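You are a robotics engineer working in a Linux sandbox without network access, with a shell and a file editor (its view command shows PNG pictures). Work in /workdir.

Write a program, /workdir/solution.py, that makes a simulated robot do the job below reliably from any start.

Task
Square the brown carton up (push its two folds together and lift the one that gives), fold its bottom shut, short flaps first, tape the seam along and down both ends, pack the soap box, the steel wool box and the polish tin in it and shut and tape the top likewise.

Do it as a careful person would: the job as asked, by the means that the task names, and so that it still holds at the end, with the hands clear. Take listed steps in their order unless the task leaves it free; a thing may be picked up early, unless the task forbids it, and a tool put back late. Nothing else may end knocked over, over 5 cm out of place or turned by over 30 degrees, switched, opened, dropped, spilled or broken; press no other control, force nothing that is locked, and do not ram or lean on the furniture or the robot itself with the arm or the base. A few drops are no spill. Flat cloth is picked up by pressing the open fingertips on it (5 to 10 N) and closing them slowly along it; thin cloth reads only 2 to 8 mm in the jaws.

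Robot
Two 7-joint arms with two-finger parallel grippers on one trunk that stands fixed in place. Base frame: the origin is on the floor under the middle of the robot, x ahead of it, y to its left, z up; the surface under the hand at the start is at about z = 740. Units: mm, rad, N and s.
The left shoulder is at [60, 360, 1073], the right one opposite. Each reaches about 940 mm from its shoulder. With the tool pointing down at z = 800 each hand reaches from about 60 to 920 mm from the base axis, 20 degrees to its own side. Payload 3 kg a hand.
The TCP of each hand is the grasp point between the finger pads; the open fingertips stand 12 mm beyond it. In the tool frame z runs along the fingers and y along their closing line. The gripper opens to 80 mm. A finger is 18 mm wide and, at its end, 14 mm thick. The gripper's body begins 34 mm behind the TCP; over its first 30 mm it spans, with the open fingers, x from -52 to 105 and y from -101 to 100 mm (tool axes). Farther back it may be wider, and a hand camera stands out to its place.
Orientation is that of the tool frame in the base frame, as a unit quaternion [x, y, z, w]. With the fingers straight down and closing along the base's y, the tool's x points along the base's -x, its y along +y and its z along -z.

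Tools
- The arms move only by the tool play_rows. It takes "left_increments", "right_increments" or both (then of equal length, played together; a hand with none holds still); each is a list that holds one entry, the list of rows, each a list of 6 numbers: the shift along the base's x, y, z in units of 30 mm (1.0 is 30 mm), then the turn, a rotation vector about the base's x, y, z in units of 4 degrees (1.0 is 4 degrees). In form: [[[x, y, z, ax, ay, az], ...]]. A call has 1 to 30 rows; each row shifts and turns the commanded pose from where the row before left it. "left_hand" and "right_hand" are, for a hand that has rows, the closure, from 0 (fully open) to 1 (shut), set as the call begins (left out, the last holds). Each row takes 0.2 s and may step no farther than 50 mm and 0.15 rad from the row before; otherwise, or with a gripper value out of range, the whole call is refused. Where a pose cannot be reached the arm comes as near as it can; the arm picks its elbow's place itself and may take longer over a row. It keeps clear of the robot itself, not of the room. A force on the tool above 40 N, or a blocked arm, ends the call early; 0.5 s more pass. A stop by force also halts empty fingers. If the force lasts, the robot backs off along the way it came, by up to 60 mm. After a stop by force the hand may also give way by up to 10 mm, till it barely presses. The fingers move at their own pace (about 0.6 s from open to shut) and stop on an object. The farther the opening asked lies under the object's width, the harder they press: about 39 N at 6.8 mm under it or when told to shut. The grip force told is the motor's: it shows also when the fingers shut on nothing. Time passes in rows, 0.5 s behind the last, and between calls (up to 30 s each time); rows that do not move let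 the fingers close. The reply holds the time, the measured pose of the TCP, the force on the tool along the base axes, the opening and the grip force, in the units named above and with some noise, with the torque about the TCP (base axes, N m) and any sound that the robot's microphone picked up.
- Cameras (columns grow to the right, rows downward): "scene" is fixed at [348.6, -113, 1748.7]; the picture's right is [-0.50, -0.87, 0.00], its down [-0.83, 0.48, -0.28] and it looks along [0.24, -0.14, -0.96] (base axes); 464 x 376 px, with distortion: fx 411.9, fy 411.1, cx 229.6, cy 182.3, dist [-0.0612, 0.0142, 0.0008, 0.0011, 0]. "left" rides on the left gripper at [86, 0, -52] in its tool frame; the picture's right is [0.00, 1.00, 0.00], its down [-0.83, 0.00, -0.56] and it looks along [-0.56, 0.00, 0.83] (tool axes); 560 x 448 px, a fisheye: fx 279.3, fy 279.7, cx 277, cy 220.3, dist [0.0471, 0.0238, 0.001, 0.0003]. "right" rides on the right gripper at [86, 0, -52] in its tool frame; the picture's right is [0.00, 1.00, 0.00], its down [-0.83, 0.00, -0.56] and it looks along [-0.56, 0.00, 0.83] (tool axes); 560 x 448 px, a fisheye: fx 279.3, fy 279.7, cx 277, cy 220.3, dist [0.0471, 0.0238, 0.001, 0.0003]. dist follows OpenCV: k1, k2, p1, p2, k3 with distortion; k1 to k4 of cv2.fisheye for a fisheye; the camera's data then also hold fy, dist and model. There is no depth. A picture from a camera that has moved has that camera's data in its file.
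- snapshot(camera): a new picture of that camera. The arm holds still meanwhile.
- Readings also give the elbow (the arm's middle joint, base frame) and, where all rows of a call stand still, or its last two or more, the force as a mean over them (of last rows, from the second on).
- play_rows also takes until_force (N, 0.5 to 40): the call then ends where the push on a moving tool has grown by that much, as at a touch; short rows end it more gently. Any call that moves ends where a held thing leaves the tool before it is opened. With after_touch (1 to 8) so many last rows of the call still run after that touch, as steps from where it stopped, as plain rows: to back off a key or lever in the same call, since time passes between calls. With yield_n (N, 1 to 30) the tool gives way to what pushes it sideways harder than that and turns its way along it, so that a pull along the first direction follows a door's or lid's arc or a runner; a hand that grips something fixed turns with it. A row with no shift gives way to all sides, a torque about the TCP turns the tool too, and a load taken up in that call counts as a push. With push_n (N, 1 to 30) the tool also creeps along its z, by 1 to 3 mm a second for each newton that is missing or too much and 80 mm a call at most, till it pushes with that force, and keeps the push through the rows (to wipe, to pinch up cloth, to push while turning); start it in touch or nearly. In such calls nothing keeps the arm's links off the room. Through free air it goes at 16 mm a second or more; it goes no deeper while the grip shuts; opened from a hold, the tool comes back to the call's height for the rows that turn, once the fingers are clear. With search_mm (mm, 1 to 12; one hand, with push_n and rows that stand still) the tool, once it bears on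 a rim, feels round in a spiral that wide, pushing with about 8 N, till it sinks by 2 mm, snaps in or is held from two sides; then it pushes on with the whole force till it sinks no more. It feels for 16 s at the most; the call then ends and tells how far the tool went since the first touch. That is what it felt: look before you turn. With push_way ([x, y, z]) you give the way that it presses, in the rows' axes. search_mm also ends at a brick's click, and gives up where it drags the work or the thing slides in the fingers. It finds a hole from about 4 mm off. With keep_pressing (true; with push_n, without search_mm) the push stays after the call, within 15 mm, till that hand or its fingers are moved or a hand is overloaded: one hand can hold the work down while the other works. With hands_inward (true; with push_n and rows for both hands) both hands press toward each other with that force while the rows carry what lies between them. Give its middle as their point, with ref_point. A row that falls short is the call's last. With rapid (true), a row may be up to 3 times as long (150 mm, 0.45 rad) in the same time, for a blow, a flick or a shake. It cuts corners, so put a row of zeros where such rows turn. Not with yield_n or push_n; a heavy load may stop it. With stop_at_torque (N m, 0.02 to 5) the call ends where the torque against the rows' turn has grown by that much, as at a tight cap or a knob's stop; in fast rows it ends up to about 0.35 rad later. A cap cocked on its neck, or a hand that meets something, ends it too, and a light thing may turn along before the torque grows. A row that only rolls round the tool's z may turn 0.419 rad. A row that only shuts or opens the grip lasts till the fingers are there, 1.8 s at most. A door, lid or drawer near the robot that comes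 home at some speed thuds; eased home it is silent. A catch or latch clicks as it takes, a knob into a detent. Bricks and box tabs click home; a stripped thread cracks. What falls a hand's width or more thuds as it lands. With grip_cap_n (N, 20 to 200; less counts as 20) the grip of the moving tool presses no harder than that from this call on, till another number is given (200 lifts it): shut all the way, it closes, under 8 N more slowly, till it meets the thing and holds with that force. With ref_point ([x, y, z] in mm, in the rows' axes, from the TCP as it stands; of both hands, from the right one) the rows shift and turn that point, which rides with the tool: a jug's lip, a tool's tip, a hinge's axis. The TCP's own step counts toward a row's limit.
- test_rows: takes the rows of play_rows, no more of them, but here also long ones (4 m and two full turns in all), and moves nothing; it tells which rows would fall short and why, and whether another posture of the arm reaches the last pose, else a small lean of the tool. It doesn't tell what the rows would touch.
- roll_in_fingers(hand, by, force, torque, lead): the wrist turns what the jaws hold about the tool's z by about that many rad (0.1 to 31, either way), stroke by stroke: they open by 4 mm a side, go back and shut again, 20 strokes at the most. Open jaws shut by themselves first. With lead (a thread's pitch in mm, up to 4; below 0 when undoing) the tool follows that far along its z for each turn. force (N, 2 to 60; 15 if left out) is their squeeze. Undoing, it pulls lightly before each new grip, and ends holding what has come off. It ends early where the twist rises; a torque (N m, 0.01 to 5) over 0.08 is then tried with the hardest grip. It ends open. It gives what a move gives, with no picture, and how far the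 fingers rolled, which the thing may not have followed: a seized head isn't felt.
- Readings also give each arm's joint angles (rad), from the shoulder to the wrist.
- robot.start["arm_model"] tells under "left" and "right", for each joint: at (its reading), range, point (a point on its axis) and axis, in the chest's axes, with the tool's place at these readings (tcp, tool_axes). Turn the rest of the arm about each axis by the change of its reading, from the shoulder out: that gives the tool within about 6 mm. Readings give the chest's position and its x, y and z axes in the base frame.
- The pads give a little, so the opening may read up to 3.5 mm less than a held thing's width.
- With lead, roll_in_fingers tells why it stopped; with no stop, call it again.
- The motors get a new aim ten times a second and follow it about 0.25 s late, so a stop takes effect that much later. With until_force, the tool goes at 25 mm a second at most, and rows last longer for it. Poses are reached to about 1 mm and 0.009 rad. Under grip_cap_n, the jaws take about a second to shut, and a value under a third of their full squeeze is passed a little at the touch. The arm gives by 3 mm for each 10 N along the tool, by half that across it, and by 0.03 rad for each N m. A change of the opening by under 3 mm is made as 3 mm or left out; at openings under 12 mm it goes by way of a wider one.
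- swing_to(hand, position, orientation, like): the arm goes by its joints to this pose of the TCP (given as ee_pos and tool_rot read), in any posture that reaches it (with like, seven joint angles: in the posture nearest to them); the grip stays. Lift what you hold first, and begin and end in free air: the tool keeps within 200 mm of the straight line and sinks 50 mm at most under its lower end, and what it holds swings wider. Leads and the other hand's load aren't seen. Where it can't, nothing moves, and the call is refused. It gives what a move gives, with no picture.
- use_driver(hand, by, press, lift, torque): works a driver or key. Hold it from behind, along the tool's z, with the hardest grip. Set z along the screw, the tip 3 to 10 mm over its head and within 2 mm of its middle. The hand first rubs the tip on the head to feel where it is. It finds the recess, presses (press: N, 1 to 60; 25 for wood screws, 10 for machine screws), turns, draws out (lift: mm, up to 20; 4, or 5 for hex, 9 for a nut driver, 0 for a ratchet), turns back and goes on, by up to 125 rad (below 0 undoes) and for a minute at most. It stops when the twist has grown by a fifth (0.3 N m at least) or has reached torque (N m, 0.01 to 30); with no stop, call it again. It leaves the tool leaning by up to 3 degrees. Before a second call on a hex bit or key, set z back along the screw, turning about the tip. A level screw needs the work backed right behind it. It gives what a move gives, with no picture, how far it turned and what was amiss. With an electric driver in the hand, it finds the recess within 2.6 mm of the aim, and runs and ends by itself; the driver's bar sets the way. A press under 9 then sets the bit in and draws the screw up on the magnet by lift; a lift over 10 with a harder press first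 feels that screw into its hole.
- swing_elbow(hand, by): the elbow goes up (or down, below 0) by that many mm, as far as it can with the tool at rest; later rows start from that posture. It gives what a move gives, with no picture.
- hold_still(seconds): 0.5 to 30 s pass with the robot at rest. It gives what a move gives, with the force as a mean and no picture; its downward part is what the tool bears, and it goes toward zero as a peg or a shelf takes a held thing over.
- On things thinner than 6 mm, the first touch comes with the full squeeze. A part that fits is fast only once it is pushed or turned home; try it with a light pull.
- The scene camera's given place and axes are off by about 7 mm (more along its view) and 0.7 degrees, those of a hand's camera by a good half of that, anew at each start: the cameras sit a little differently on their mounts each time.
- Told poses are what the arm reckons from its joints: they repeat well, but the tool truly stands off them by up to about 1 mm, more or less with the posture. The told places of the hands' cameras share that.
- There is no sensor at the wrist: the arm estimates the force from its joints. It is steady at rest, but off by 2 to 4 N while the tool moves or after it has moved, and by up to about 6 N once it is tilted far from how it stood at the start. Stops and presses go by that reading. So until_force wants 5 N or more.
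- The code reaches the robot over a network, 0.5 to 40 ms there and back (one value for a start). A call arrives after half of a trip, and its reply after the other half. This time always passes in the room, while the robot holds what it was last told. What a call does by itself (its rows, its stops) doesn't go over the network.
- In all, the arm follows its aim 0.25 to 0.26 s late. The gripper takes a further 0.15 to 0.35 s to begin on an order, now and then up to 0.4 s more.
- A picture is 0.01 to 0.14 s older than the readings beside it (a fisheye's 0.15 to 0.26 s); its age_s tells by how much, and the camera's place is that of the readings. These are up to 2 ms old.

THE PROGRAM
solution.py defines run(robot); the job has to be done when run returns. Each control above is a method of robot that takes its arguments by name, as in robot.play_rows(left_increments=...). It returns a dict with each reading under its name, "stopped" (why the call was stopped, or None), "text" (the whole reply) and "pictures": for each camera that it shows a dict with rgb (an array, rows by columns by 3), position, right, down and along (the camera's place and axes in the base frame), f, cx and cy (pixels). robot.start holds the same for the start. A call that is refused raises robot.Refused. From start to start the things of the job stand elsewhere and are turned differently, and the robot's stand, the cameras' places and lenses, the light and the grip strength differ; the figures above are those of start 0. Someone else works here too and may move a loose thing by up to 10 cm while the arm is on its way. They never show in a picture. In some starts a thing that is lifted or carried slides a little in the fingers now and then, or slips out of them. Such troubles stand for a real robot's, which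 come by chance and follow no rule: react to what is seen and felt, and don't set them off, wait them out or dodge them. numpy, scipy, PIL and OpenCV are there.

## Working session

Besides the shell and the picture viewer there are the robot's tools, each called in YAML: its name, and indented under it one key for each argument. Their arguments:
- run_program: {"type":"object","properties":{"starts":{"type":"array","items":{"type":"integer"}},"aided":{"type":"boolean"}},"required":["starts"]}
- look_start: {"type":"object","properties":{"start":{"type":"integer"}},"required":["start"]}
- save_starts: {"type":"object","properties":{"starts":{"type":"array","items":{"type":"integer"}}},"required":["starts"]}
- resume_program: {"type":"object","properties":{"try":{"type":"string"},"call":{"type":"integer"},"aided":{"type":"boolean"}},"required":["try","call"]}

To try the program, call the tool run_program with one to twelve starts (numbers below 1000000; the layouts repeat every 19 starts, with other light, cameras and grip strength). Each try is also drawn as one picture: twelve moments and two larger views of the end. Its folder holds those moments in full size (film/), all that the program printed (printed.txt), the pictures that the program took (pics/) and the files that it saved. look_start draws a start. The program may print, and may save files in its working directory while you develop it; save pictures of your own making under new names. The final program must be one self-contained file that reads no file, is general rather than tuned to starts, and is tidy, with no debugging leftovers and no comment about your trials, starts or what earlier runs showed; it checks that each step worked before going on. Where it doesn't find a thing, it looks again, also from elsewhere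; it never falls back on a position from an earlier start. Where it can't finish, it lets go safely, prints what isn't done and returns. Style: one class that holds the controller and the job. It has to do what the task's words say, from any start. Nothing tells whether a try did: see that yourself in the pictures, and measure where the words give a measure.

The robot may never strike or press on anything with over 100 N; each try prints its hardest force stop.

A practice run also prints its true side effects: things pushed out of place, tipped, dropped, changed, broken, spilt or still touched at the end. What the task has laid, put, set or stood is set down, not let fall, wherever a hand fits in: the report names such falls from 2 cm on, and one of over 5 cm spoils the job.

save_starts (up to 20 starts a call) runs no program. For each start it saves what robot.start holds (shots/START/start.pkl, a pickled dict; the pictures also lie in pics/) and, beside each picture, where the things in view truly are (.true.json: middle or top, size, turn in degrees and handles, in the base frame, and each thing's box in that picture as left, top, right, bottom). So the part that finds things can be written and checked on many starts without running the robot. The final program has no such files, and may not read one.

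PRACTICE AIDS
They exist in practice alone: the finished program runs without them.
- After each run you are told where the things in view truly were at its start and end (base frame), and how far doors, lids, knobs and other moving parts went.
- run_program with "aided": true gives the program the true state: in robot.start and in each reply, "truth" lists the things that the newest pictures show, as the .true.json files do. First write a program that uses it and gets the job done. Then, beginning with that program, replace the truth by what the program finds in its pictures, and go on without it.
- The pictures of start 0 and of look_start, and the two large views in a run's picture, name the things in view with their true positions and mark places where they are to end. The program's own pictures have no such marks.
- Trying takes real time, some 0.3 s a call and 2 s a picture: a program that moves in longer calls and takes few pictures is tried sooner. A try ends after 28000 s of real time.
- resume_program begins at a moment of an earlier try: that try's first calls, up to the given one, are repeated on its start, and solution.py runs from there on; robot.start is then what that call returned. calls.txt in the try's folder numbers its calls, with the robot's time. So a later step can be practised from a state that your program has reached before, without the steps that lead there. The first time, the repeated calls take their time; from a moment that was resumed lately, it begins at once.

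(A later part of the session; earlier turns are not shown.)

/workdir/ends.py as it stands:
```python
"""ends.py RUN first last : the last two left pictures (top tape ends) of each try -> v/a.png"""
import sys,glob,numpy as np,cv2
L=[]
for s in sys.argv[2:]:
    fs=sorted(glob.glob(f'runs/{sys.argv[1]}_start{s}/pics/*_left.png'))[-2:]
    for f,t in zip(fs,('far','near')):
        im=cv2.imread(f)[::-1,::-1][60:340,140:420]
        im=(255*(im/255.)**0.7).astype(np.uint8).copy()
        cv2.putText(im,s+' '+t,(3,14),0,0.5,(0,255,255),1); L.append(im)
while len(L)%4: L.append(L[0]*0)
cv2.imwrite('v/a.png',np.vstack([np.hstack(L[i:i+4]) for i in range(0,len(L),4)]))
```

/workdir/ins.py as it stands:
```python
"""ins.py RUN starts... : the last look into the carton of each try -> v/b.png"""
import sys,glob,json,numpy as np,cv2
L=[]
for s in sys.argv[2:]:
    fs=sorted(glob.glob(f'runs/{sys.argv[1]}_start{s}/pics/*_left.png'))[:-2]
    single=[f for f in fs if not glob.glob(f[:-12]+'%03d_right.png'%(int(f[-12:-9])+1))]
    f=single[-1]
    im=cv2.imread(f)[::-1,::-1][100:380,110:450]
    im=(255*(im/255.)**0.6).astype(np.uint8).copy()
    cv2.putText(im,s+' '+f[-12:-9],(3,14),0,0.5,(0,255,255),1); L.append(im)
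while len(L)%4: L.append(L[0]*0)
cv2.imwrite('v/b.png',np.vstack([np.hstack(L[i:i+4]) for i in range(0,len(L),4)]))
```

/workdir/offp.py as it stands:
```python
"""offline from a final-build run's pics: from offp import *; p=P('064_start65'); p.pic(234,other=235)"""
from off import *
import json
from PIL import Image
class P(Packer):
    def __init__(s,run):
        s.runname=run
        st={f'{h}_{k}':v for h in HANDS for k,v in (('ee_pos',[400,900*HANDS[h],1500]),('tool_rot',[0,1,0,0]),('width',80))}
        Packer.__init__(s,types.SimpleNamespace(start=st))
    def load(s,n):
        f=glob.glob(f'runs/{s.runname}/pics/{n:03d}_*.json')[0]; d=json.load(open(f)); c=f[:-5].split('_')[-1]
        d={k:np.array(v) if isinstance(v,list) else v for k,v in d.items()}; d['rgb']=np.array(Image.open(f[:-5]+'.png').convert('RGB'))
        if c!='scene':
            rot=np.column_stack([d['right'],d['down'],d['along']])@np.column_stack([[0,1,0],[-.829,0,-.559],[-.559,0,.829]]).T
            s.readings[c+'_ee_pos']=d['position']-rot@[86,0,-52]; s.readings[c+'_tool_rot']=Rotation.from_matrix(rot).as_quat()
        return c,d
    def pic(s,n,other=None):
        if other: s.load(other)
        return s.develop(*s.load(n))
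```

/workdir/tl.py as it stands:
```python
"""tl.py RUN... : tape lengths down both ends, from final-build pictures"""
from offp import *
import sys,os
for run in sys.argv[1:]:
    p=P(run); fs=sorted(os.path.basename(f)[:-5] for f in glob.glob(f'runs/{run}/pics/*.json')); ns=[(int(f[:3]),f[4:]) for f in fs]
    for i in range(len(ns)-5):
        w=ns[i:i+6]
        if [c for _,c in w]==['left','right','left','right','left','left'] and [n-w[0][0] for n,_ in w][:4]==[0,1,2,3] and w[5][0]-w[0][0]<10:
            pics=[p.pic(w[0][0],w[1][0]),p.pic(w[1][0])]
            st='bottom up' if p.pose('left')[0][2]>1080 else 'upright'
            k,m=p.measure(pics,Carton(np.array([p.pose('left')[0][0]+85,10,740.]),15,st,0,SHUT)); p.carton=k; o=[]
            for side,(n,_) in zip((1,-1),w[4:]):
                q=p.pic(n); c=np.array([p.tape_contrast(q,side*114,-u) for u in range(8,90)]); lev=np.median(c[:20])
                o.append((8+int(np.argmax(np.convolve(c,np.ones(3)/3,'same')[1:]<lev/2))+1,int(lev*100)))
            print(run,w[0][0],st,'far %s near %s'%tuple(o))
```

run_program:
  starts: [97,98,99,100,120,121,122,123,124,125]

```text
start 97: the program ran to its end; ended at 772 s after 384 calls; force stops 0; side effects: none; picture: runs/082_start97/film.png
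truly, at the start (base frame, mm): brown carton middle [641.0, -180.0, 742.0], turned -105.0 degrees; soap box middle [749.0, 34.0, 757.0], turned -2.0 degrees; brown carton inside top [598.0, -168.0, 818.0], turned -105.0 degrees; steel wool box middle [636.0, 163.0, 760.0], turned -76.0 degrees; polish tin middle [529.0, -4.0, 756.0], turned 131.0 degrees; brown carton back bottom flap middle [516.0, -301.0, 751.0], turned to 0.0 degrees (shut 90.0, open 0.0); brown carton back wall middle [602.0, -324.0, 751.0], turned to 178.0 degrees (shut 90.0, open 0.0); brown carton front bottom flap middle [555.0, -157.0, 742.0], turned to 0.0 degrees (shut 90.0, open 0.0); brown carton left bottom flap middle [568.0, -124.0, 748.0], turned to 0.0 degrees (shut 90.0, open 0.0); brown carton back top flap middle [688.0, -348.0, 751.0], turned to 0.0 degrees (shut 90.0, open 0.0); brown carton left wall middle [650.0, -146.0, 748.0], turned to 2.0 degrees (shut 90.0, open 0.0); orange cloth middle [863.0, 230.0, 766.0], its own corners [[937.0, 193.0, 743.0], [853.0, 278.0, 743.0], [765.0, 285.0, 743.0], [862.0, 106.0, 743.0]], 28% lying open
truly, at the end (base frame, mm): brown carton middle [508.0, 80.0, 792.0], turned 17.0 degrees; brown carton left top flap middle [459.0, -15.0, 839.0], turned to 90.0 degrees (shut 90.0, open 0.0); brown carton front top flap middle [518.0, 43.0, 843.0], turned to 90.3 degrees (shut 90.0, open 0.0); brown carton back top flap middle [541.0, -31.0, 843.0], turned to 90.2 degrees (shut 90.0, open 0.0); brown carton left wall middle [422.0, -26.0, 792.0], turned to 89.9 degrees (shut 90.0, open 0.0); brown carton back wall middle [552.0, -67.0, 792.0], turned to 90.1 degrees (shut 90.0, open 0.0); brown carton right top flap middle [600.0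, 27.0, 839.0], turned to 90.0 degrees (shut 90.0, open 0.0); brown carton right wall middle [637.0, 38.0, 792.0], turned to 89.9 degrees (shut 90.0, open 0.0)
truly, parts that move: brown carton back bottom flap turns from 90 (shut) to 0 (open) degrees: 0 at the start, 0 to 90.3 on the way, 90 at the end; brown carton back wall turns from 90 (shut) to 0 (open) degrees: 178 at the start, 45 to 178 on the way, 90.1 at the end; brown carton front bottom flap turns from 90 (shut) to 0 (open) degrees: 0 at the start, -1.9 to 90.3 on the way, 90 at the end; brown carton left bottom flap turns from 90 (shut) to 0 (open) degrees: 0 at the start, 0 to 141.6 on the way, 89.7 at the end; brown carton back top flap turns from 90 (shut) to 0 (open) degrees: 0 at the start, -74.1 to 90.3 on the way, 90.2 at the end; brown carton left wall turns from 90 (shut) to 0 (open) degrees: 2 at the start, 2 to 135 on the way, 89.9 at the end; brown carton left top flap turns from 90 (shut) to 0 (open) degrees: 0 at the start, -3.7 to 131.7 on the way, 90 at the end; brown carton front top flap turns from 90 (shut) to 0 (open) degrees: 0 at the start, -73.5 to 90.3 on the way, 90.3 at the end
The carton is packed and taped.

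start 98: the program ran to its end; ended at 1241 s after 629 calls; force stops 0; side effects: none; picture: runs/082_start98/film.png
truly, at the start (base frame, mm): brown carton middle [498.0, -136.0, 742.0], turned -90.0 degrees; soap box middle [595.0, 85.0, 757.0], turned -90.0 degrees; brown carton inside top [453.0, -136.0, 818.0], turned -90.0 degrees; steel wool box middle [312.0, 101.0, 760.0], turned 78.0 degrees; polish tin middle [562.0, 205.0, 756.0], turned 74.0 degrees; carton leaflet middle [789.0, -180.0, 873.0], turned -90.0 degrees; brown carton back top flap middle [586.0, -286.0, 751.0], turned to 0.0 degrees (shut 90.0, open 0.0); brown carton front top flap middle [587.0, -136.0, 742.0], turned to 0.0 degrees (shut 90.0, open 0.0); brown carton back wall middle [498.0, -286.0, 751.0], turned to 178.0 degrees (shut 90.0, open 0.0); orange cloth middle [713.0, 280.0, 766.0], its own corners [[787.0, 243.0, 743.0], [703.0, 328.0, 743.0], [615.0, 335.0, 743.0], [712.0, 156.0, 743.0]], 28% lying open; brown carton left top flap middle [583.0, -101.0, 748.0], turned to 0.0 degrees (shut 90.0, open 0.0); brown carton left wall middle [498.0, -101.0, 748.0], turned to 2.0 degrees (shut 90.0, open 0.0); red tape gun middle [524.0, -486.0, 769.0], turned 10.0 degrees; brown carton back bottom flap middle [409.0, -286.0, 751.0], turned to 0.0 degrees (shut 90.0, open 0.0); brown carton front bottom flap middle [409.0, -136.0, 742.0], turned to 0.0 degrees (shut 90.0, open 0.0); brown carton left bottom flap middle [413.0, -101.0, 748.0], turned to 0.0 degrees (shut 90.0, open 0.0)
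truly, at the end (base frame, mm): brown carton middle [473.0, 81.0, 792.0], turned 17.0 degrees; brown carton left top flap middle [426.0, -14.0, 839.0], turned to 90.0 degrees (shut 90.0, open 0.0); brown carton front top flap middle [484.0, 44.0, 843.0], turned to 90.3 degrees (shut 90.0, open 0.0); brown carton back top flap middle [509.0, -29.0, 843.0], turned to 90.2 degrees (shut 90.0, open 0.0); brown carton left wall middle [390.0, -26.0, 792.0], turned to 89.3 degrees (shut 90.0, open 0.0); brown carton back wall middle [520.0, -66.0, 792.0], turned to 90.7 degrees (shut 90.0, open 0.0); brown carton right top flap middle [567.0, 29.0, 839.0], turned to 90.0 degrees (shut 90.0, open 0.0); orange cloth middle [713.0, 280.0, 766.0], its own corners [[787.0, 243.0, 743.0], [703.0, 328.0, 743.0], [615.0, 335.0, 743.0], [712.0, 156.0, 743.0]], 28% lying open; carton leaflet middle [795.0, -181.0, 873.0], turned -90.0 degrees
truly, parts that move: brown carton back top flap turns from 90 (shut) to 0 (open) degrees: 0 at the start, -73.2 to 90.3 on the way, 90.2 at the end; brown carton front top flap turns from 90 (shut) to 0 (open) degrees: 0 at the start, -73.7 to 90.3 on the way, 90.3 at the end; brown carton back wall turns from 90 (shut) to 0 (open) degrees: 178 at the start, 45 to 178 on the way, 90.7 at the end; brown carton left top flap turns from 90 (shut) to 0 (open) degrees: 0 at the start, -4.9 to 130.6 on the way, 90 at the end; brown carton left wall turns from 90 (shut) to 0 (open) degrees: 2 at the start, 2 to 135 on the way, 89.3 at the end; brown carton back bottom flap turns from 90 (shut) to 0 (open) degrees: 0 at the start, 0 to 90.3 on the way, 90.1 at the end; brown carton front bottom flap turns from 90 (shut) to 0 (open) degrees: 0 at the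 start, -1.9 to 90.3 on the way, 90.1 at the end; brown carton left bottom flap turns from 90 (shut) to 0 (open) degrees: 0 at the start, 0 to 143 on the way, 89.7 at the end
The carton is packed and taped.

start 99: the program ran to its end; ended at 772 s after 386 calls; force stops 0; side effects: none; picture: runs/082_start99/film.png
truly, at the start (base frame, mm): brown carton middle [570.0, -93.0, 742.0], turned -67.0 degrees; soap box middle [550.0, 175.0, 757.0], turned -143.0 degrees; brown carton inside top [529.0, -110.0, 818.0], turned -67.0 degrees; steel wool box middle [770.0, 112.0, 760.0], turned -83.0 degrees; polish tin middle [425.0, 245.0, 756.0], turned 68.0 degrees; brown carton back bottom flap middle [546.0, -266.0, 751.0], turned to 0.0 degrees (shut 90.0, open 0.0); brown carton back wall middle [628.0, -231.0, 751.0], turned to 178.0 degrees (shut 90.0, open 0.0); brown carton front bottom flap middle [488.0, -128.0, 742.0], turned to 0.0 degrees (shut 90.0, open 0.0); brown carton left bottom flap middle [478.0, -94.0, 748.0], turned to 0.0 degrees (shut 90.0, open 0.0); brown carton back top flap middle [710.0, -197.0, 751.0], turned to 0.0 degrees (shut 90.0, open 0.0); brown carton left wall middle [556.0, -61.0, 748.0], turned to 2.0 degrees (shut 90.0, open 0.0); red tape gun middle [624.0, -436.0, 769.0], turned 10.0 degrees; brown carton front top flap middle [652.0, -59.0, 742.0], turned to 0.0 degrees (shut 90.0, open 0.0); brown carton left top flap middle [635.0, -28.0, 748.0], turned to 0.0 degrees (shut 90.0, open 0.0)
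truly, at the end (base frame, mm): brown carton middle [477.0, 81.0, 792.0], turned 15.0 degrees; brown carton left top flap middle [426.0, -12.0, 839.0], turned to 90.0 degrees (shut 90.0, open 0.0); brown carton front top flap middle [487.0, 44.0, 843.0], turned to 90.3 degrees (shut 90.0, open 0.0); brown carton back top flap middle [508.0, -30.0, 843.0], turned to 90.2 degrees (shut 90.0, open 0.0); brown carton left wall middle [389.0, -22.0, 792.0], turned to 89.3 degrees (shut 90.0, open 0.0); brown carton back wall middle [518.0, -67.0, 792.0], turned to 90.7 degrees (shut 90.0, open 0.0); brown carton right top flap middle [569.0, 25.0, 839.0], turned to 90.0 degrees (shut 90.0, open 0.0); brown carton right wall middle [606.0, 36.0, 792.0], turned to 89.3 degrees (shut 90.0, open 0.0)
truly, parts that move: brown carton back bottom flap turns from 90 (shut) to 0 (open) degrees: 0 at the start, 0 to 90.3 on the way, 90 at the end; brown carton back wall turns from 90 (shut) to 0 (open) degrees: 178 at the start, 45 to 178 on the way, 90.7 at the end; brown carton front bottom flap turns from 90 (shut) to 0 (open) degrees: 0 at the start, -1.9 to 90.3 on the way, 90 at the end; brown carton left bottom flap turns from 90 (shut) to 0 (open) degrees: 0 at the start, 0 to 144.4 on the way, 89.7 at the end; brown carton back top flap turns from 90 (shut) to 0 (open) degrees: 0 at the start, -72.4 to 90.3 on the way, 90.2 at the end; brown carton left wall turns from 90 (shut) to 0 (open) degrees: 2 at the start, 2 to 135 on the way, 89.3 at the end; brown carton front top flap turns from 90 (shut) to 0 (open) degrees: 0 at the start, -72.8 to 90.3 on the way, 90.3 at the end; brown carton left top flap turns from 90 (shut) to 0 (open) degrees: 0 at the start, -5.3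 to 132.1 on the way, 90 at the end
The carton is packed and taped.

start 100: the program ran to its end; ended at 945 s after 494 calls; force stops 0; side effects: none; picture: runs/082_start100/film.png
truly, at the start (base frame, mm): brown carton middle [458.0, -188.0, 742.0], turned -66.0 degrees; soap box middle [558.0, 33.0, 757.0], turned -25.0 degrees; brown carton inside top [417.0, -206.0, 818.0], turned -66.0 degrees; steel wool box middle [405.0, 147.0, 760.0], turned 173.0 degrees; polish tin middle [668.0, 80.0, 756.0], turned -11.0 degrees; brown carton back bottom flap middle [437.0, -361.0, 751.0], turned to 0.0 degrees (shut 90.0, open 0.0); brown carton back wall middle [518.0, -325.0, 751.0], turned to 178.0 degrees (shut 90.0, open 0.0); orange cloth middle [763.0, 230.0, 766.0], its own corners [[837.0, 193.0, 743.0], [754.0, 277.0, 743.0], [666.0, 285.0, 743.0], [762.0, 106.0, 743.0]], 28% lying open; brown carton front bottom flap middle [376.0, -224.0, 742.0], turned to 0.0 degrees (shut 90.0, open 0.0); brown carton left bottom flap middle [366.0, -190.0, 748.0], turned to 0.0 degrees (shut 90.0, open 0.0); brown carton back top flap middle [599.0, -289.0, 751.0], turned to 0.0 degrees (shut 90.0, open 0.0); brown carton left wall middle [443.0, -156.0, 748.0], turned to 2.0 degrees (shut 90.0, open 0.0); brown carton front top flap middle [539.0, -152.0, 742.0], turned to 0.0 degrees (shut 90.0, open 0.0); brown carton left top flap middle [521.0, -122.0, 748.0], turned to 0.0 degrees (shut 90.0, open 0.0); red tape gun middle [574.0, -536.0, 769.0], turned 10.0 degrees; carton leaflet middle [781.0, -223.0, 873.0], turned -89.0 degrees
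truly, at the end (base frame, mm): brown carton middle [478.0, 80.0, 792.0], turned 16.0 degrees; brown carton left top flap middle [429.0, -14.0, 839.0], turned to 90.0 degrees (shut 90.0, open 0.0); brown carton front top flap middle [489.0, 43.0, 843.0], turned to 90.3 degrees (shut 90.0, open 0.0); brown carton back top flap middle [511.0, -31.0, 843.0], turned to 90.2 degrees (shut 90.0, open 0.0); brown carton left wall middle [393.0, -25.0, 792.0], turned to 89.3 degrees (shut 90.0, open 0.0); brown carton back wall middle [522.0, -68.0, 792.0], turned to 90.7 degrees (shut 90.0, open 0.0); brown carton right top flap middle [571.0, 26.0, 839.0], turned to 90.0 degrees (shut 90.0, open 0.0); carton leaflet middle [789.0, -221.0, 873.0], turned -88.0 degrees; orange cloth middle [763.0, 230.0, 766.0], its own corners [[837.0, 193.0, 743.0], [754.0, 277.0, 743.0], [666.0, 285.0, 743.0], [762.0, 106.0, 743.0]], 28% lying open
truly, parts that move: brown carton back bottom flap turns from 90 (shut) to 0 (open) degrees: 0 at the start, 0 to 90.3 on the way, 90 at the end; brown carton back wall turns from 90 (shut) to 0 (open) degrees: 178 at the start, 45 to 178 on the way, 90.7 at the end; brown carton front bottom flap turns from 90 (shut) to 0 (open) degrees: 0 at the start, -2 to 90.3 on the way, 90 at the end; brown carton left bottom flap turns from 90 (shut) to 0 (open) degrees: 0 at the start, 0 to 143.2 on the way, 89.7 at the end; brown carton back top flap turns from 90 (shut) to 0 (open) degrees: 0 at the start, -72.1 to 90.3 on the way, 90.2 at the end; brown carton left wall turns from 90 (shut) to 0 (open) degrees: 2 at the start, 2 to 135 on the way, 89.3 at the end; brown carton front top flap turns from 90 (shut) to 0 (open) degrees: 0 at the start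, -73.3 to 90.3 on the way, 90.3 at the end; brown carton left top flap turns from 90 (shut) to 0 (open) degrees: 0 at the start, -5.1 to 132.2 on the way, 90 at the end
The carton is packed and taped.

start 120: the program ran to its end; ended at 929 s after 463 calls; force stops 0; side effects: none; picture: runs/082_start120/film.png
truly, at the start (base frame, mm): brown carton middle [541.0, -51.0, 742.0], turned -111.0 degrees; soap box middle [746.0, 198.0, 757.0], turned -65.0 degrees; brown carton inside top [500.0, -36.0, 818.0], turned -111.0 degrees; steel wool box middle [542.0, 336.0, 760.0], turned 19.0 degrees; polish tin middle [578.0, 176.0, 756.0], turned 75.0 degrees; brown carton back top flap middle [571.0, -223.0, 751.0], turned to 0.0 degrees (shut 90.0, open 0.0); brown carton back wall middle [488.0, -192.0, 751.0], turned to 178.0 degrees (shut 90.0, open 0.0); brown carton left bottom flap middle [474.0, 11.0, 748.0], turned to 0.0 degrees (shut 90.0, open 0.0); brown carton front top flap middle [624.0, -83.0, 742.0], turned to 0.0 degrees (shut 90.0, open 0.0); brown carton back bottom flap middle [405.0, -160.0, 751.0], turned to 0.0 degrees (shut 90.0, open 0.0); brown carton left top flap middle [633.0, -49.0, 748.0], turned to 0.0 degrees (shut 90.0, open 0.0); brown carton left wall middle [554.0, -19.0, 748.0], turned to 2.0 degrees (shut 90.0, open 0.0); brown carton front bottom flap middle [458.0, -20.0, 742.0], turned to 0.0 degrees (shut 90.0, open 0.0); red tape gun middle [624.0, -386.0, 769.0], turned 10.0 degrees; orange cloth middle [813.0, 380.0, 766.0], its own corners [[887.0, 343.0, 743.0], [803.0, 428.0, 743.0], [715.0, 435.0, 743.0], [812.0, 256.0, 743.0]], 28% lying open
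truly, at the end (base frame, mm): brown carton middle [476.0, 83.0, 792.0], turned 16.0 degrees; brown carton left top flap middle [428.0, -11.0, 839.0], turned to 90.0 degrees (shut 90.0, open 0.0); brown carton front top flap middle [487.0, 47.0, 843.0], turned to 90.3 degrees (shut 90.0, open 0.0); brown carton back top flap middle [510.0, -27.0, 843.0], turned to 90.2 degrees (shut 90.0, open 0.0); brown carton left wall middle [391.0, -22.0, 792.0], turned to 89.3 degrees (shut 90.0, open 0.0); brown carton back wall middle [521.0, -64.0, 792.0], turned to 90.7 degrees (shut 90.0, open 0.0); brown carton right top flap middle [569.0, 30.0, 839.0], turned to 90.0 degrees (shut 90.0, open 0.0); red tape gun middle [625.0, -385.0, 769.0], turned 12.0 degrees
truly, parts that move: brown carton back top flap turns from 90 (shut) to 0 (open) degrees: 0 at the start, -73.7 to 90.3 on the way, 90.2 at the end; brown carton back wall turns from 90 (shut) to 0 (open) degrees: 178 at the start, 45 to 178 on the way, 90.7 at the end; brown carton left bottom flap turns from 90 (shut) to 0 (open) degrees: 0 at the start, 0 to 144.3 on the way, 89.7 at the end; brown carton front top flap turns from 90 (shut) to 0 (open) degrees: 0 at the start, -73.7 to 90.3 on the way, 90.3 at the end; brown carton back bottom flap turns from 90 (shut) to 0 (open) degrees: 0 at the start, 0 to 90.3 on the way, 90 at the end; brown carton left top flap turns from 90 (shut) to 0 (open) degrees: 0 at the start, -6.2 to 132.1 on the way, 90 at the end; brown carton left wall turns from 90 (shut) to 0 (open) degrees: 2 at the start, 2 to 135 on the way, 89.3 at the end; brown carton front bottom flap turns from 90 (shut) to 0 (open) degrees: 0 at the start, -2 to 90.3 on the way, 90 at the end
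The carton is packed and taped.

start 121: the program ran to its end; ended at 842 s after 436 calls; force stops 0; side effects: none; picture: runs/082_start121/film.png
truly, at the start (base frame, mm): brown carton middle [596.0, -45.0, 742.0], turned -65.0 degrees; soap box middle [791.0, 126.0, 757.0], turned 63.0 degrees; brown carton inside top [556.0, -64.0, 818.0], turned -65.0 degrees; steel wool box middle [671.0, 261.0, 760.0], turned -85.0 degrees; polish tin middle [499.0, 142.0, 756.0], turned 133.0 degrees; brown carton back bottom flap middle [579.0, -219.0, 751.0], turned to 0.0 degrees (shut 90.0, open 0.0); brown carton back wall middle [659.0, -182.0, 751.0], turned to 178.0 degrees (shut 90.0, open 0.0); red tape gun middle [674.0, -386.0, 769.0], turned 10.0 degrees; brown carton back top flap middle [740.0, -144.0, 751.0], turned to 0.0 degrees (shut 90.0, open 0.0); brown carton front bottom flap middle [516.0, -83.0, 742.0], turned to 0.0 degrees (shut 90.0, open 0.0); brown carton left bottom flap middle [504.0, -49.0, 748.0], turned to 0.0 degrees (shut 90.0, open 0.0); brown carton left wall middle [581.0, -14.0, 748.0], turned to 2.0 degrees (shut 90.0, open 0.0); brown carton front top flap middle [677.0, -8.0, 742.0], turned to 0.0 degrees (shut 90.0, open 0.0); brown carton left top flap middle [659.0, 22.0, 748.0], turned to 0.0 degrees (shut 90.0, open 0.0); orange cloth middle [863.0, 380.0, 766.0], its own corners [[937.0, 343.0, 743.0], [853.0, 428.0, 743.0], [765.0, 435.0, 743.0], [862.0, 256.0, 743.0]], 28% lying open
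truly, at the end (base frame, mm): brown carton middle [502.0, 81.0, 792.0], turned 15.0 degrees; brown carton left top flap middle [452.0, -12.0, 839.0], turned to 90.0 degrees (shut 90.0, open 0.0); brown carton front top flap middle [512.0, 44.0, 843.0], turned to 90.3 degrees (shut 90.0, open 0.0); brown carton back top flap middle [534.0, -31.0, 843.0], turned to 90.2 degrees (shut 90.0, open 0.0); brown carton left wall middle [415.0, -23.0, 792.0], turned to 89.3 degrees (shut 90.0, open 0.0); brown carton back wall middle [544.0, -67.0, 792.0], turned to 90.7 degrees (shut 90.0, open 0.0); brown carton right top flap middle [594.0, 26.0, 839.0], turned to 90.0 degrees (shut 90.0, open 0.0); brown carton right wall middle [631.0, 36.0, 792.0], turned to 89.3 degrees (shut 90.0, open 0.0); red tape gun middle [672.0, -384.0, 769.0], turned 11.0 degrees
truly, parts that move: brown carton back bottom flap turns from 90 (shut) to 0 (open) degrees: 0 at the start, 0 to 90.3 on the way, 90 at the end; brown carton back wall turns from 90 (shut) to 0 (open) degrees: 178 at the start, 45 to 178 on the way, 90.7 at the end; brown carton back top flap turns from 90 (shut) to 0 (open) degrees: 0 at the start, -73.8 to 90.3 on the way, 90.2 at the end; brown carton front bottom flap turns from 90 (shut) to 0 (open) degrees: 0 at the start, -1.9 to 90.3 on the way, 90 at the end; brown carton left bottom flap turns from 90 (shut) to 0 (open) degrees: 0 at the start, 0 to 147.2 on the way, 89.7 at the end; brown carton left wall turns from 90 (shut) to 0 (open) degrees: 2 at the start, 2 to 135 on the way, 89.3 at the end; brown carton front top flap turns from 90 (shut) to 0 (open) degrees: 0 at the start, -73.5 to 90.3 on the way, 90.3 at the end; brown carton left top flap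 turns from 90 (shut) to 0 (open) degrees: 0 at the start, -4.7 to 132.1 on the way, 90 at the end
The carton is packed and taped.

start 122: the program ran to its end; ended at 798 s after 404 calls; force stops 0; side effects: none; picture: runs/082_start122/film.png
truly, at the start (base frame, mm): brown carton middle [634.0, -38.0, 742.0], turned -107.0 degrees; soap box middle [743.0, 172.0, 757.0], turned 71.0 degrees; brown carton inside top [592.0, -24.0, 818.0], turned -107.0 degrees; steel wool box middle [650.0, 286.0, 760.0], turned 14.0 degrees; polish tin middle [490.0, 176.0, 756.0], turned 151.0 degrees; brown carton back bottom flap middle [505.0, -154.0, 751.0], turned to 0.0 degrees (shut 90.0, open 0.0); brown carton back wall middle [589.0, -181.0, 751.0], turned to 178.0 degrees (shut 90.0, open 0.0); brown carton front bottom flap middle [550.0, -11.0, 742.0], turned to 0.0 degrees (shut 90.0, open 0.0); brown carton left bottom flap middle [564.0, 21.0, 748.0], turned to 0.0 degrees (shut 90.0, open 0.0); brown carton left wall middle [645.0, -4.0, 748.0], turned to 2.0 degrees (shut 90.0, open 0.0); brown carton back top flap middle [674.0, -207.0, 751.0], turned to 0.0 degrees (shut 90.0, open 0.0); brown carton front top flap middle [719.0, -64.0, 742.0], turned to 0.0 degrees (shut 90.0, open 0.0); brown carton left top flap middle [726.0, -29.0, 748.0], turned to 0.0 degrees (shut 90.0, open 0.0); orange cloth middle [863.0, 380.0, 766.0], its own corners [[937.0, 343.0, 743.0], [853.0, 428.0, 743.0], [765.0, 435.0, 743.0], [862.0, 256.0, 743.0]], 28% lying open; red tape gun middle [674.0, -386.0, 769.0], turned 10.0 degrees
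truly, at the end (base frame, mm): brown carton middle [507.0, 82.0, 792.0], turned 16.0 degrees; brown carton left top flap middle [458.0, -11.0, 839.0], turned to 90.0 degrees (shut 90.0, open 0.0); brown carton front top flap middle [518.0, 46.0, 843.0], turned to 90.3 degrees (shut 90.0, open 0.0); brown carton back top flap middle [540.0, -28.0, 843.0], turned to 90.2 degrees (shut 90.0, open 0.0); brown carton left wall middle [421.0, -22.0, 792.0], turned to 89.3 degrees (shut 90.0, open 0.0); brown carton back wall middle [551.0, -65.0, 792.0], turned to 90.7 degrees (shut 90.0, open 0.0); brown carton right top flap middle [600.0, 28.0, 839.0], turned to 90.0 degrees (shut 90.0, open 0.0); brown carton front bottom flap middle [518.0, 46.0, 742.0], turned to 90.0 degrees (shut 90.0, open 0.0); brown carton right wall middle [637.0, 39.0, 792.0], turned to 89.3 degrees (shut 90.0, open 0.0); red tape gun middle [676.0, -382.0, 769.0], turned 12.0 degrees
truly, parts that move: brown carton back bottom flap turns from 90 (shut) to 0 (open) degrees: 0 at the start, 0 to 90.3 on the way, 90 at the end; brown carton back wall turns from 90 (shut) to 0 (open) degrees: 178 at the start, 45 to 178 on the way, 90.7 at the end; brown carton front bottom flap turns from 90 (shut) to 0 (open) degrees: 0 at the start, -1.9 to 90.3 on the way, 90 at the end; brown carton left bottom flap turns from 90 (shut) to 0 (open) degrees: 0 at the start, 0 to 142.6 on the way, 89.7 at the end; brown carton left wall turns from 90 (shut) to 0 (open) degrees: 2 at the start, 2 to 135 on the way, 89.3 at the end; brown carton back top flap turns from 90 (shut) to 0 (open) degrees: 0 at the start, -72.6 to 90.3 on the way, 90.2 at the end; brown carton front top flap turns from 90 (shut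) to 0 (open) degrees: 0 at the start, -72.5 to 90.3 on the way, 90.3 at the end; brown carton left top flap turns from 90 (shut) to 0 (open) degrees: 0 at the start, -5 to 131.3 on the way, 90 at the end
The carton is packed and taped.

start 123: the program ran to its end; ended at 775 s after 386 calls; force stops 0; side effects: none; picture: runs/082_start123/film.png
truly, at the start (base frame, mm): brown carton middle [593.0, -142.0, 742.0], turned -113.0 degrees; soap box middle [680.0, 79.0, 757.0], turned -169.0 degrees; brown carton inside top [552.0, -124.0, 818.0], turned -113.0 degrees; steel wool box middle [537.0, 79.0, 760.0], turned 134.0 degrees; polish tin middle [403.0, -63.0, 756.0], turned -105.0 degrees; brown carton back wall middle [534.0, -280.0, 751.0], turned to 178.0 degrees (shut 90.0, open 0.0); brown carton back bottom flap middle [452.0, -245.0, 751.0], turned to 0.0 degrees (shut 90.0, open 0.0); brown carton back top flap middle [616.0, -315.0, 751.0], turned to 0.0 degrees (shut 90.0, open 0.0); red tape gun middle [574.0, -536.0, 769.0], turned 10.0 degrees; brown carton front bottom flap middle [512.0, -107.0, 742.0], turned to 0.0 degrees (shut 90.0, open 0.0); brown carton front top flap middle [675.0, -177.0, 742.0], turned to 0.0 degrees (shut 90.0, open 0.0); brown carton left wall middle [607.0, -110.0, 748.0], turned to 2.0 degrees (shut 90.0, open 0.0); brown carton left bottom flap middle [529.0, -76.0, 748.0], turned to 0.0 degrees (shut 90.0, open 0.0); brown carton left top flap middle [685.0, -143.0, 748.0], turned to 0.0 degrees (shut 90.0, open 0.0); orange cloth middle [763.0, 230.0, 766.0], its own corners [[837.0, 193.0, 743.0], [753.0, 278.0, 743.0], [665.0, 285.0, 743.0], [762.0, 106.0, 743.0]], 28% lying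 open; carton leaflet middle [881.0, -204.0, 873.0], turned -91.0 degrees
truly, at the end (base frame, mm): brown carton middle [480.0, 81.0, 792.0], turned 15.0 degrees; brown carton left top flap middle [430.0, -12.0, 839.0], turned to 90.0 degrees (shut 90.0, open 0.0); brown carton front top flap middle [490.0, 44.0, 843.0], turned to 90.3 degrees (shut 90.0, open 0.0); brown carton back top flap middle [511.0, -30.0, 843.0], turned to 90.2 degrees (shut 90.0, open 0.0); brown carton left wall middle [393.0, -23.0, 792.0], turned to 89.8 degrees (shut 90.0, open 0.0); brown carton back wall middle [521.0, -67.0, 792.0], turned to 90.2 degrees (shut 90.0, open 0.0); brown carton right top flap middle [572.0, 27.0, 839.0], turned to 90.0 degrees (shut 90.0, open 0.0); brown carton right wall middle [608.0, 37.0, 792.0], turned to 89.8 degrees (shut 90.0, open 0.0); orange cloth middle [763.0, 230.0, 766.0], its own corners [[837.0, 193.0, 743.0], [753.0, 278.0, 743.0], [665.0, 285.0, 743.0], [762.0, 106.0, 743.0]], 28% lying open
truly, parts that move: brown carton back wall turns from 90 (shut) to 0 (open) degrees: 178 at the start, 45 to 178 on the way, 90.2 at the end; brown carton back bottom flap turns from 90 (shut) to 0 (open) degrees: 0 at the start, 0 to 90.3 on the way, 90 at the end; brown carton back top flap turns from 90 (shut) to 0 (open) degrees: 0 at the start, -73.5 to 90.3 on the way, 90.2 at the end; brown carton front bottom flap turns from 90 (shut) to 0 (open) degrees: 0 at the start, -1.9 to 90.3 on the way, 90 at the end; brown carton front top flap turns from 90 (shut) to 0 (open) degrees: 0 at the start, -72.7 to 90.3 on the way, 90.3 at the end; brown carton left wall turns from 90 (shut) to 0 (open) degrees: 2 at the start, 2 to 135 on the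 way, 89.8 at the end; brown carton left bottom flap turns from 90 (shut) to 0 (open) degrees: 0 at the start, 0 to 138.9 on the way, 89.7 at the end; brown carton left top flap turns from 90 (shut) to 0 (open) degrees: 0 at the start, -4.3 to 132.9 on the way, 90 at the end
The carton is packed and taped.

start 124: the program ran to its end; ended at 810 s after 407 calls; force stops 0; side effects: none; picture: runs/082_start124/film.png
truly, at the start (base frame, mm): brown carton middle [489.0, -183.0, 742.0], turned -96.0 degrees; soap box middle [697.0, 59.0, 757.0], turned -21.0 degrees; brown carton inside top [444.0, -178.0, 818.0], turned -96.0 degrees; steel wool box middle [422.0, 25.0, 760.0], turned 142.0 degrees; polish tin middle [509.0, 201.0, 756.0], turned -99.0 degrees; brown carton back top flap middle [562.0, -341.0, 751.0], turned to 0.0 degrees (shut 90.0, open 0.0); brown carton back wall middle [473.0, -332.0, 751.0], turned to 178.0 degrees (shut 90.0, open 0.0); orange cloth middle [763.0, 230.0, 766.0], its own corners [[837.0, 193.0, 743.0], [754.0, 277.0, 743.0], [666.0, 285.0, 743.0], [762.0, 106.0, 743.0]], 28% lying open; brown carton front top flap middle [577.0, -192.0, 742.0], turned to 0.0 degrees (shut 90.0, open 0.0); brown carton back bottom flap middle [385.0, -323.0, 751.0], turned to 0.0 degrees (shut 90.0, open 0.0); brown carton left top flap middle [577.0, -156.0, 748.0], turned to 0.0 degrees (shut 90.0, open 0.0); brown carton left wall middle [492.0, -148.0, 748.0], turned to 2.0 degrees (shut 90.0, open 0.0); brown carton front bottom flap middle [400.0, -174.0, 742.0], turned to 0.0 degrees (shut 90.0, open 0.0); brown carton left bottom flap middle [408.0, -139.0, 748.0], turned to 0.0 degrees (shut 90.0,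 open 0.0); red tape gun middle [574.0, -536.0, 769.0], turned 10.0 degrees; carton leaflet middle [888.0, -168.0, 873.0], turned -95.0 degrees
truly, at the end (base frame, mm): brown carton middle [478.0, 82.0, 792.0], turned 16.0 degrees; brown carton left top flap middle [428.0, -11.0, 839.0], turned to 90.0 degrees (shut 90.0, open 0.0); brown carton front top flap middle [488.0, 46.0, 843.0], turned to 90.3 degrees (shut 90.0, open 0.0); brown carton back top flap middle [511.0, -28.0, 843.0], turned to 90.2 degrees (shut 90.0, open 0.0); brown carton left wall middle [392.0, -22.0, 792.0], turned to 89.3 degrees (shut 90.0, open 0.0); brown carton back wall middle [521.0, -65.0, 792.0], turned to 90.7 degrees (shut 90.0, open 0.0); brown carton right top flap middle [570.0, 29.0, 839.0], turned to 90.0 degrees (shut 90.0, open 0.0); brown carton right wall middle [607.0, 39.0, 792.0], turned to 89.3 degrees (shut 90.0, open 0.0); orange cloth middle [763.0, 230.0, 766.0], its own corners [[837.0, 193.0, 743.0], [754.0, 277.0, 743.0], [666.0, 285.0, 743.0], [762.0, 106.0, 743.0]], 28% lying open
truly, parts that move: brown carton back top flap turns from 90 (shut) to 0 (open) degrees: 0 at the start, -73.8 to 90.3 on the way, 90.2 at the end; brown carton back wall turns from 90 (shut) to 0 (open) degrees: 178 at the start, 45 to 178 on the way, 90.7 at the end; brown carton front top flap turns from 90 (shut) to 0 (open) degrees: 0 at the start, -73 to 90.3 on the way, 90.3 at the end; brown carton back bottom flap turns from 90 (shut) to 0 (open) degrees: 0 at the start, 0 to 90.3 on the way, 90 at the end; brown carton left top flap turns from 90 (shut) to 0 (open) degrees: 0 at the start, -5 to 131.9 on the way, 90 at the end; brown carton left wall turns from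 90 (shut) to 0 (open) degrees: 2 at the start, 2 to 135 on the way, 89.3 at the end; brown carton front bottom flap turns from 90 (shut) to 0 (open) degrees: 0 at the start, -1.9 to 90.3 on the way, 90 at the end; brown carton left bottom flap turns from 90 (shut) to 0 (open) degrees: 0 at the start, 0 to 143.3 on the way, 89.7 at the end
The carton is packed and taped.

start 125: the program ran to its end; ended at 757 s after 384 calls; force stops 0; side effects: none; picture: runs/082_start125/film.png
truly, at the start (base frame, mm): brown carton middle [660.0, -5.0, 742.0], turned -90.0 degrees; soap box middle [705.0, 173.0, 757.0], turned 142.0 degrees; brown carton inside top [615.0, -5.0, 818.0], turned -90.0 degrees; steel wool box middle [642.0, 293.0, 760.0], turned 139.0 degrees; polish tin middle [545.0, 182.0, 756.0], turned 101.0 degrees; brown carton back bottom flap middle [571.0, -155.0, 751.0], turned to 0.0 degrees (shut 90.0, open 0.0); brown carton back wall middle [660.0, -155.0, 751.0], turned to 178.0 degrees (shut 90.0, open 0.0); brown carton back top flap middle [749.0, -155.0, 751.0], turned to 0.0 degrees (shut 90.0, open 0.0); red tape gun middle [724.0, -386.0, 769.0], turned 10.0 degrees; brown carton front bottom flap middle [571.0, -5.0, 742.0], turned to 0.0 degrees (shut 90.0, open 0.0); brown carton left bottom flap middle [575.0, 30.0, 748.0], turned to 0.0 degrees (shut 90.0, open 0.0); brown carton left wall middle [660.0, 30.0, 748.0], turned to 2.0 degrees (shut 90.0, open 0.0); brown carton front top flap middle [749.0, -5.0, 742.0], turned to 0.0 degrees (shut 90.0, open 0.0); brown carton left top flap middle [745.0, 30.0, 748.0], turned to 0.0 degrees (shut 90.0, open 0.0); orange cloth middle [913.0, 380.0, 766.0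], its own corners [[987.0, 343.0, 743.0], [904.0, 427.0, 743.0], [816.0, 435.0, 743.0], [912.0, 256.0, 743.0]], 28% lying open; carton leaflet middle [989.0, -80.0, 873.0], turned -90.0 degrees
truly, at the end (base frame, mm): brown carton middle [565.0, 81.0, 792.0], turned 15.0 degrees; brown carton left top flap middle [514.0, -12.0, 839.0], turned to 90.0 degrees (shut 90.0, open 0.0); brown carton front top flap middle [575.0, 44.0, 843.0], turned to 90.3 degrees (shut 90.0, open 0.0); brown carton back top flap middle [597.0, -30.0, 843.0], turned to 90.2 degrees (shut 90.0, open 0.0); brown carton left wall middle [478.0, -22.0, 792.0], turned to 89.3 degrees (shut 90.0, open 0.0); brown carton back wall middle [606.0, -67.0, 792.0], turned to 90.7 degrees (shut 90.0, open 0.0); red tape gun middle [724.0, -384.0, 769.0], turned 11.0 degrees
truly, parts that move: brown carton back bottom flap turns from 90 (shut) to 0 (open) degrees: 0 at the start, 0 to 90.3 on the way, 90 at the end; brown carton back wall turns from 90 (shut) to 0 (open) degrees: 178 at the start, 45 to 178 on the way, 90.7 at the end; brown carton back top flap turns from 90 (shut) to 0 (open) degrees: 0 at the start, -72.9 to 90.3 on the way, 90.2 at the end; brown carton front bottom flap turns from 90 (shut) to 0 (open) degrees: 0 at the start, -2 to 90.3 on the way, 90 at the end; brown carton left bottom flap turns from 90 (shut) to 0 (open) degrees: 0 at the start, 0 to 141.9 on the way, 89.7 at the end; brown carton left wall turns from 90 (shut) to 0 (open) degrees: 2 at the start, 2 to 135 on the way, 89.3 at the end; brown carton front top flap turns from 90 (shut) to 0 (open) degrees: 0 at the start, -72 to 90.3 on the way, 90.3 at the end; brown carton left top flap turns from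 90 (shut) to 0 (open) degrees: 0 at the start, -4.5 to 129.4 on the way, 90 at the end
The carton is packed and taped.
```

```bash
cd /workdir
S="97 98 99 100 120 121 122 123 124 125"; for s in $S; do echo "== $s retries at: $(grep swing_elbow runs/082_start$s/calls.txt | awk '{printf "%s(%ss) ",$1,$2}')"; python3 tl.py 082_start$s 2>&1 | grep bottom; done; python3 ends.py 082 $S; python3 ins.py 082 $S
```

```text
== 97 retries at: 
082_start97 213 bottom up far (60, 11) near (59, 46)
== 98 retries at: 19(24.1s) 20(24.9s) 169(326.8s) 262(513.5s) 312(607.4s) 539(1067.9s) 
082_start98 421 bottom up far (67, 12) near (60, 31)
== 99 retries at: 
082_start99 214 bottom up far (59, 11) near (65, 42)
== 100 retries at: 45(66.5s) 46(67.3s) 200(388.9s) 340(646.1s) 341(646.9s) 
082_start100 296 bottom up far (60, 13) near (59, 34)
== 120 retries at: 146(284.6s) 
082_start120 297 bottom up far (61, 12) near (68, 38)
== 121 retries at: 31(47.0s) 32(47.8s) 68(103.7s) 69(104.5s) 
082_start121 266 bottom up far (69, 12) near (67, 41)
== 122 retries at: 41(62.7s) 42(63.5s) 
082_start122 234 bottom up far (74, 15) near (59, 44)
== 123 retries at: 
082_start123 216 bottom up far (59, 15) near (60, 38)
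== 124 retries at: 291(567.2s) 292(568.0s) 
082_start124 215 bottom up far (65, 12) near (59, 37)
== 125 retries at: 
082_start125 213 bottom up far (53, 12) near (57, 40)
```

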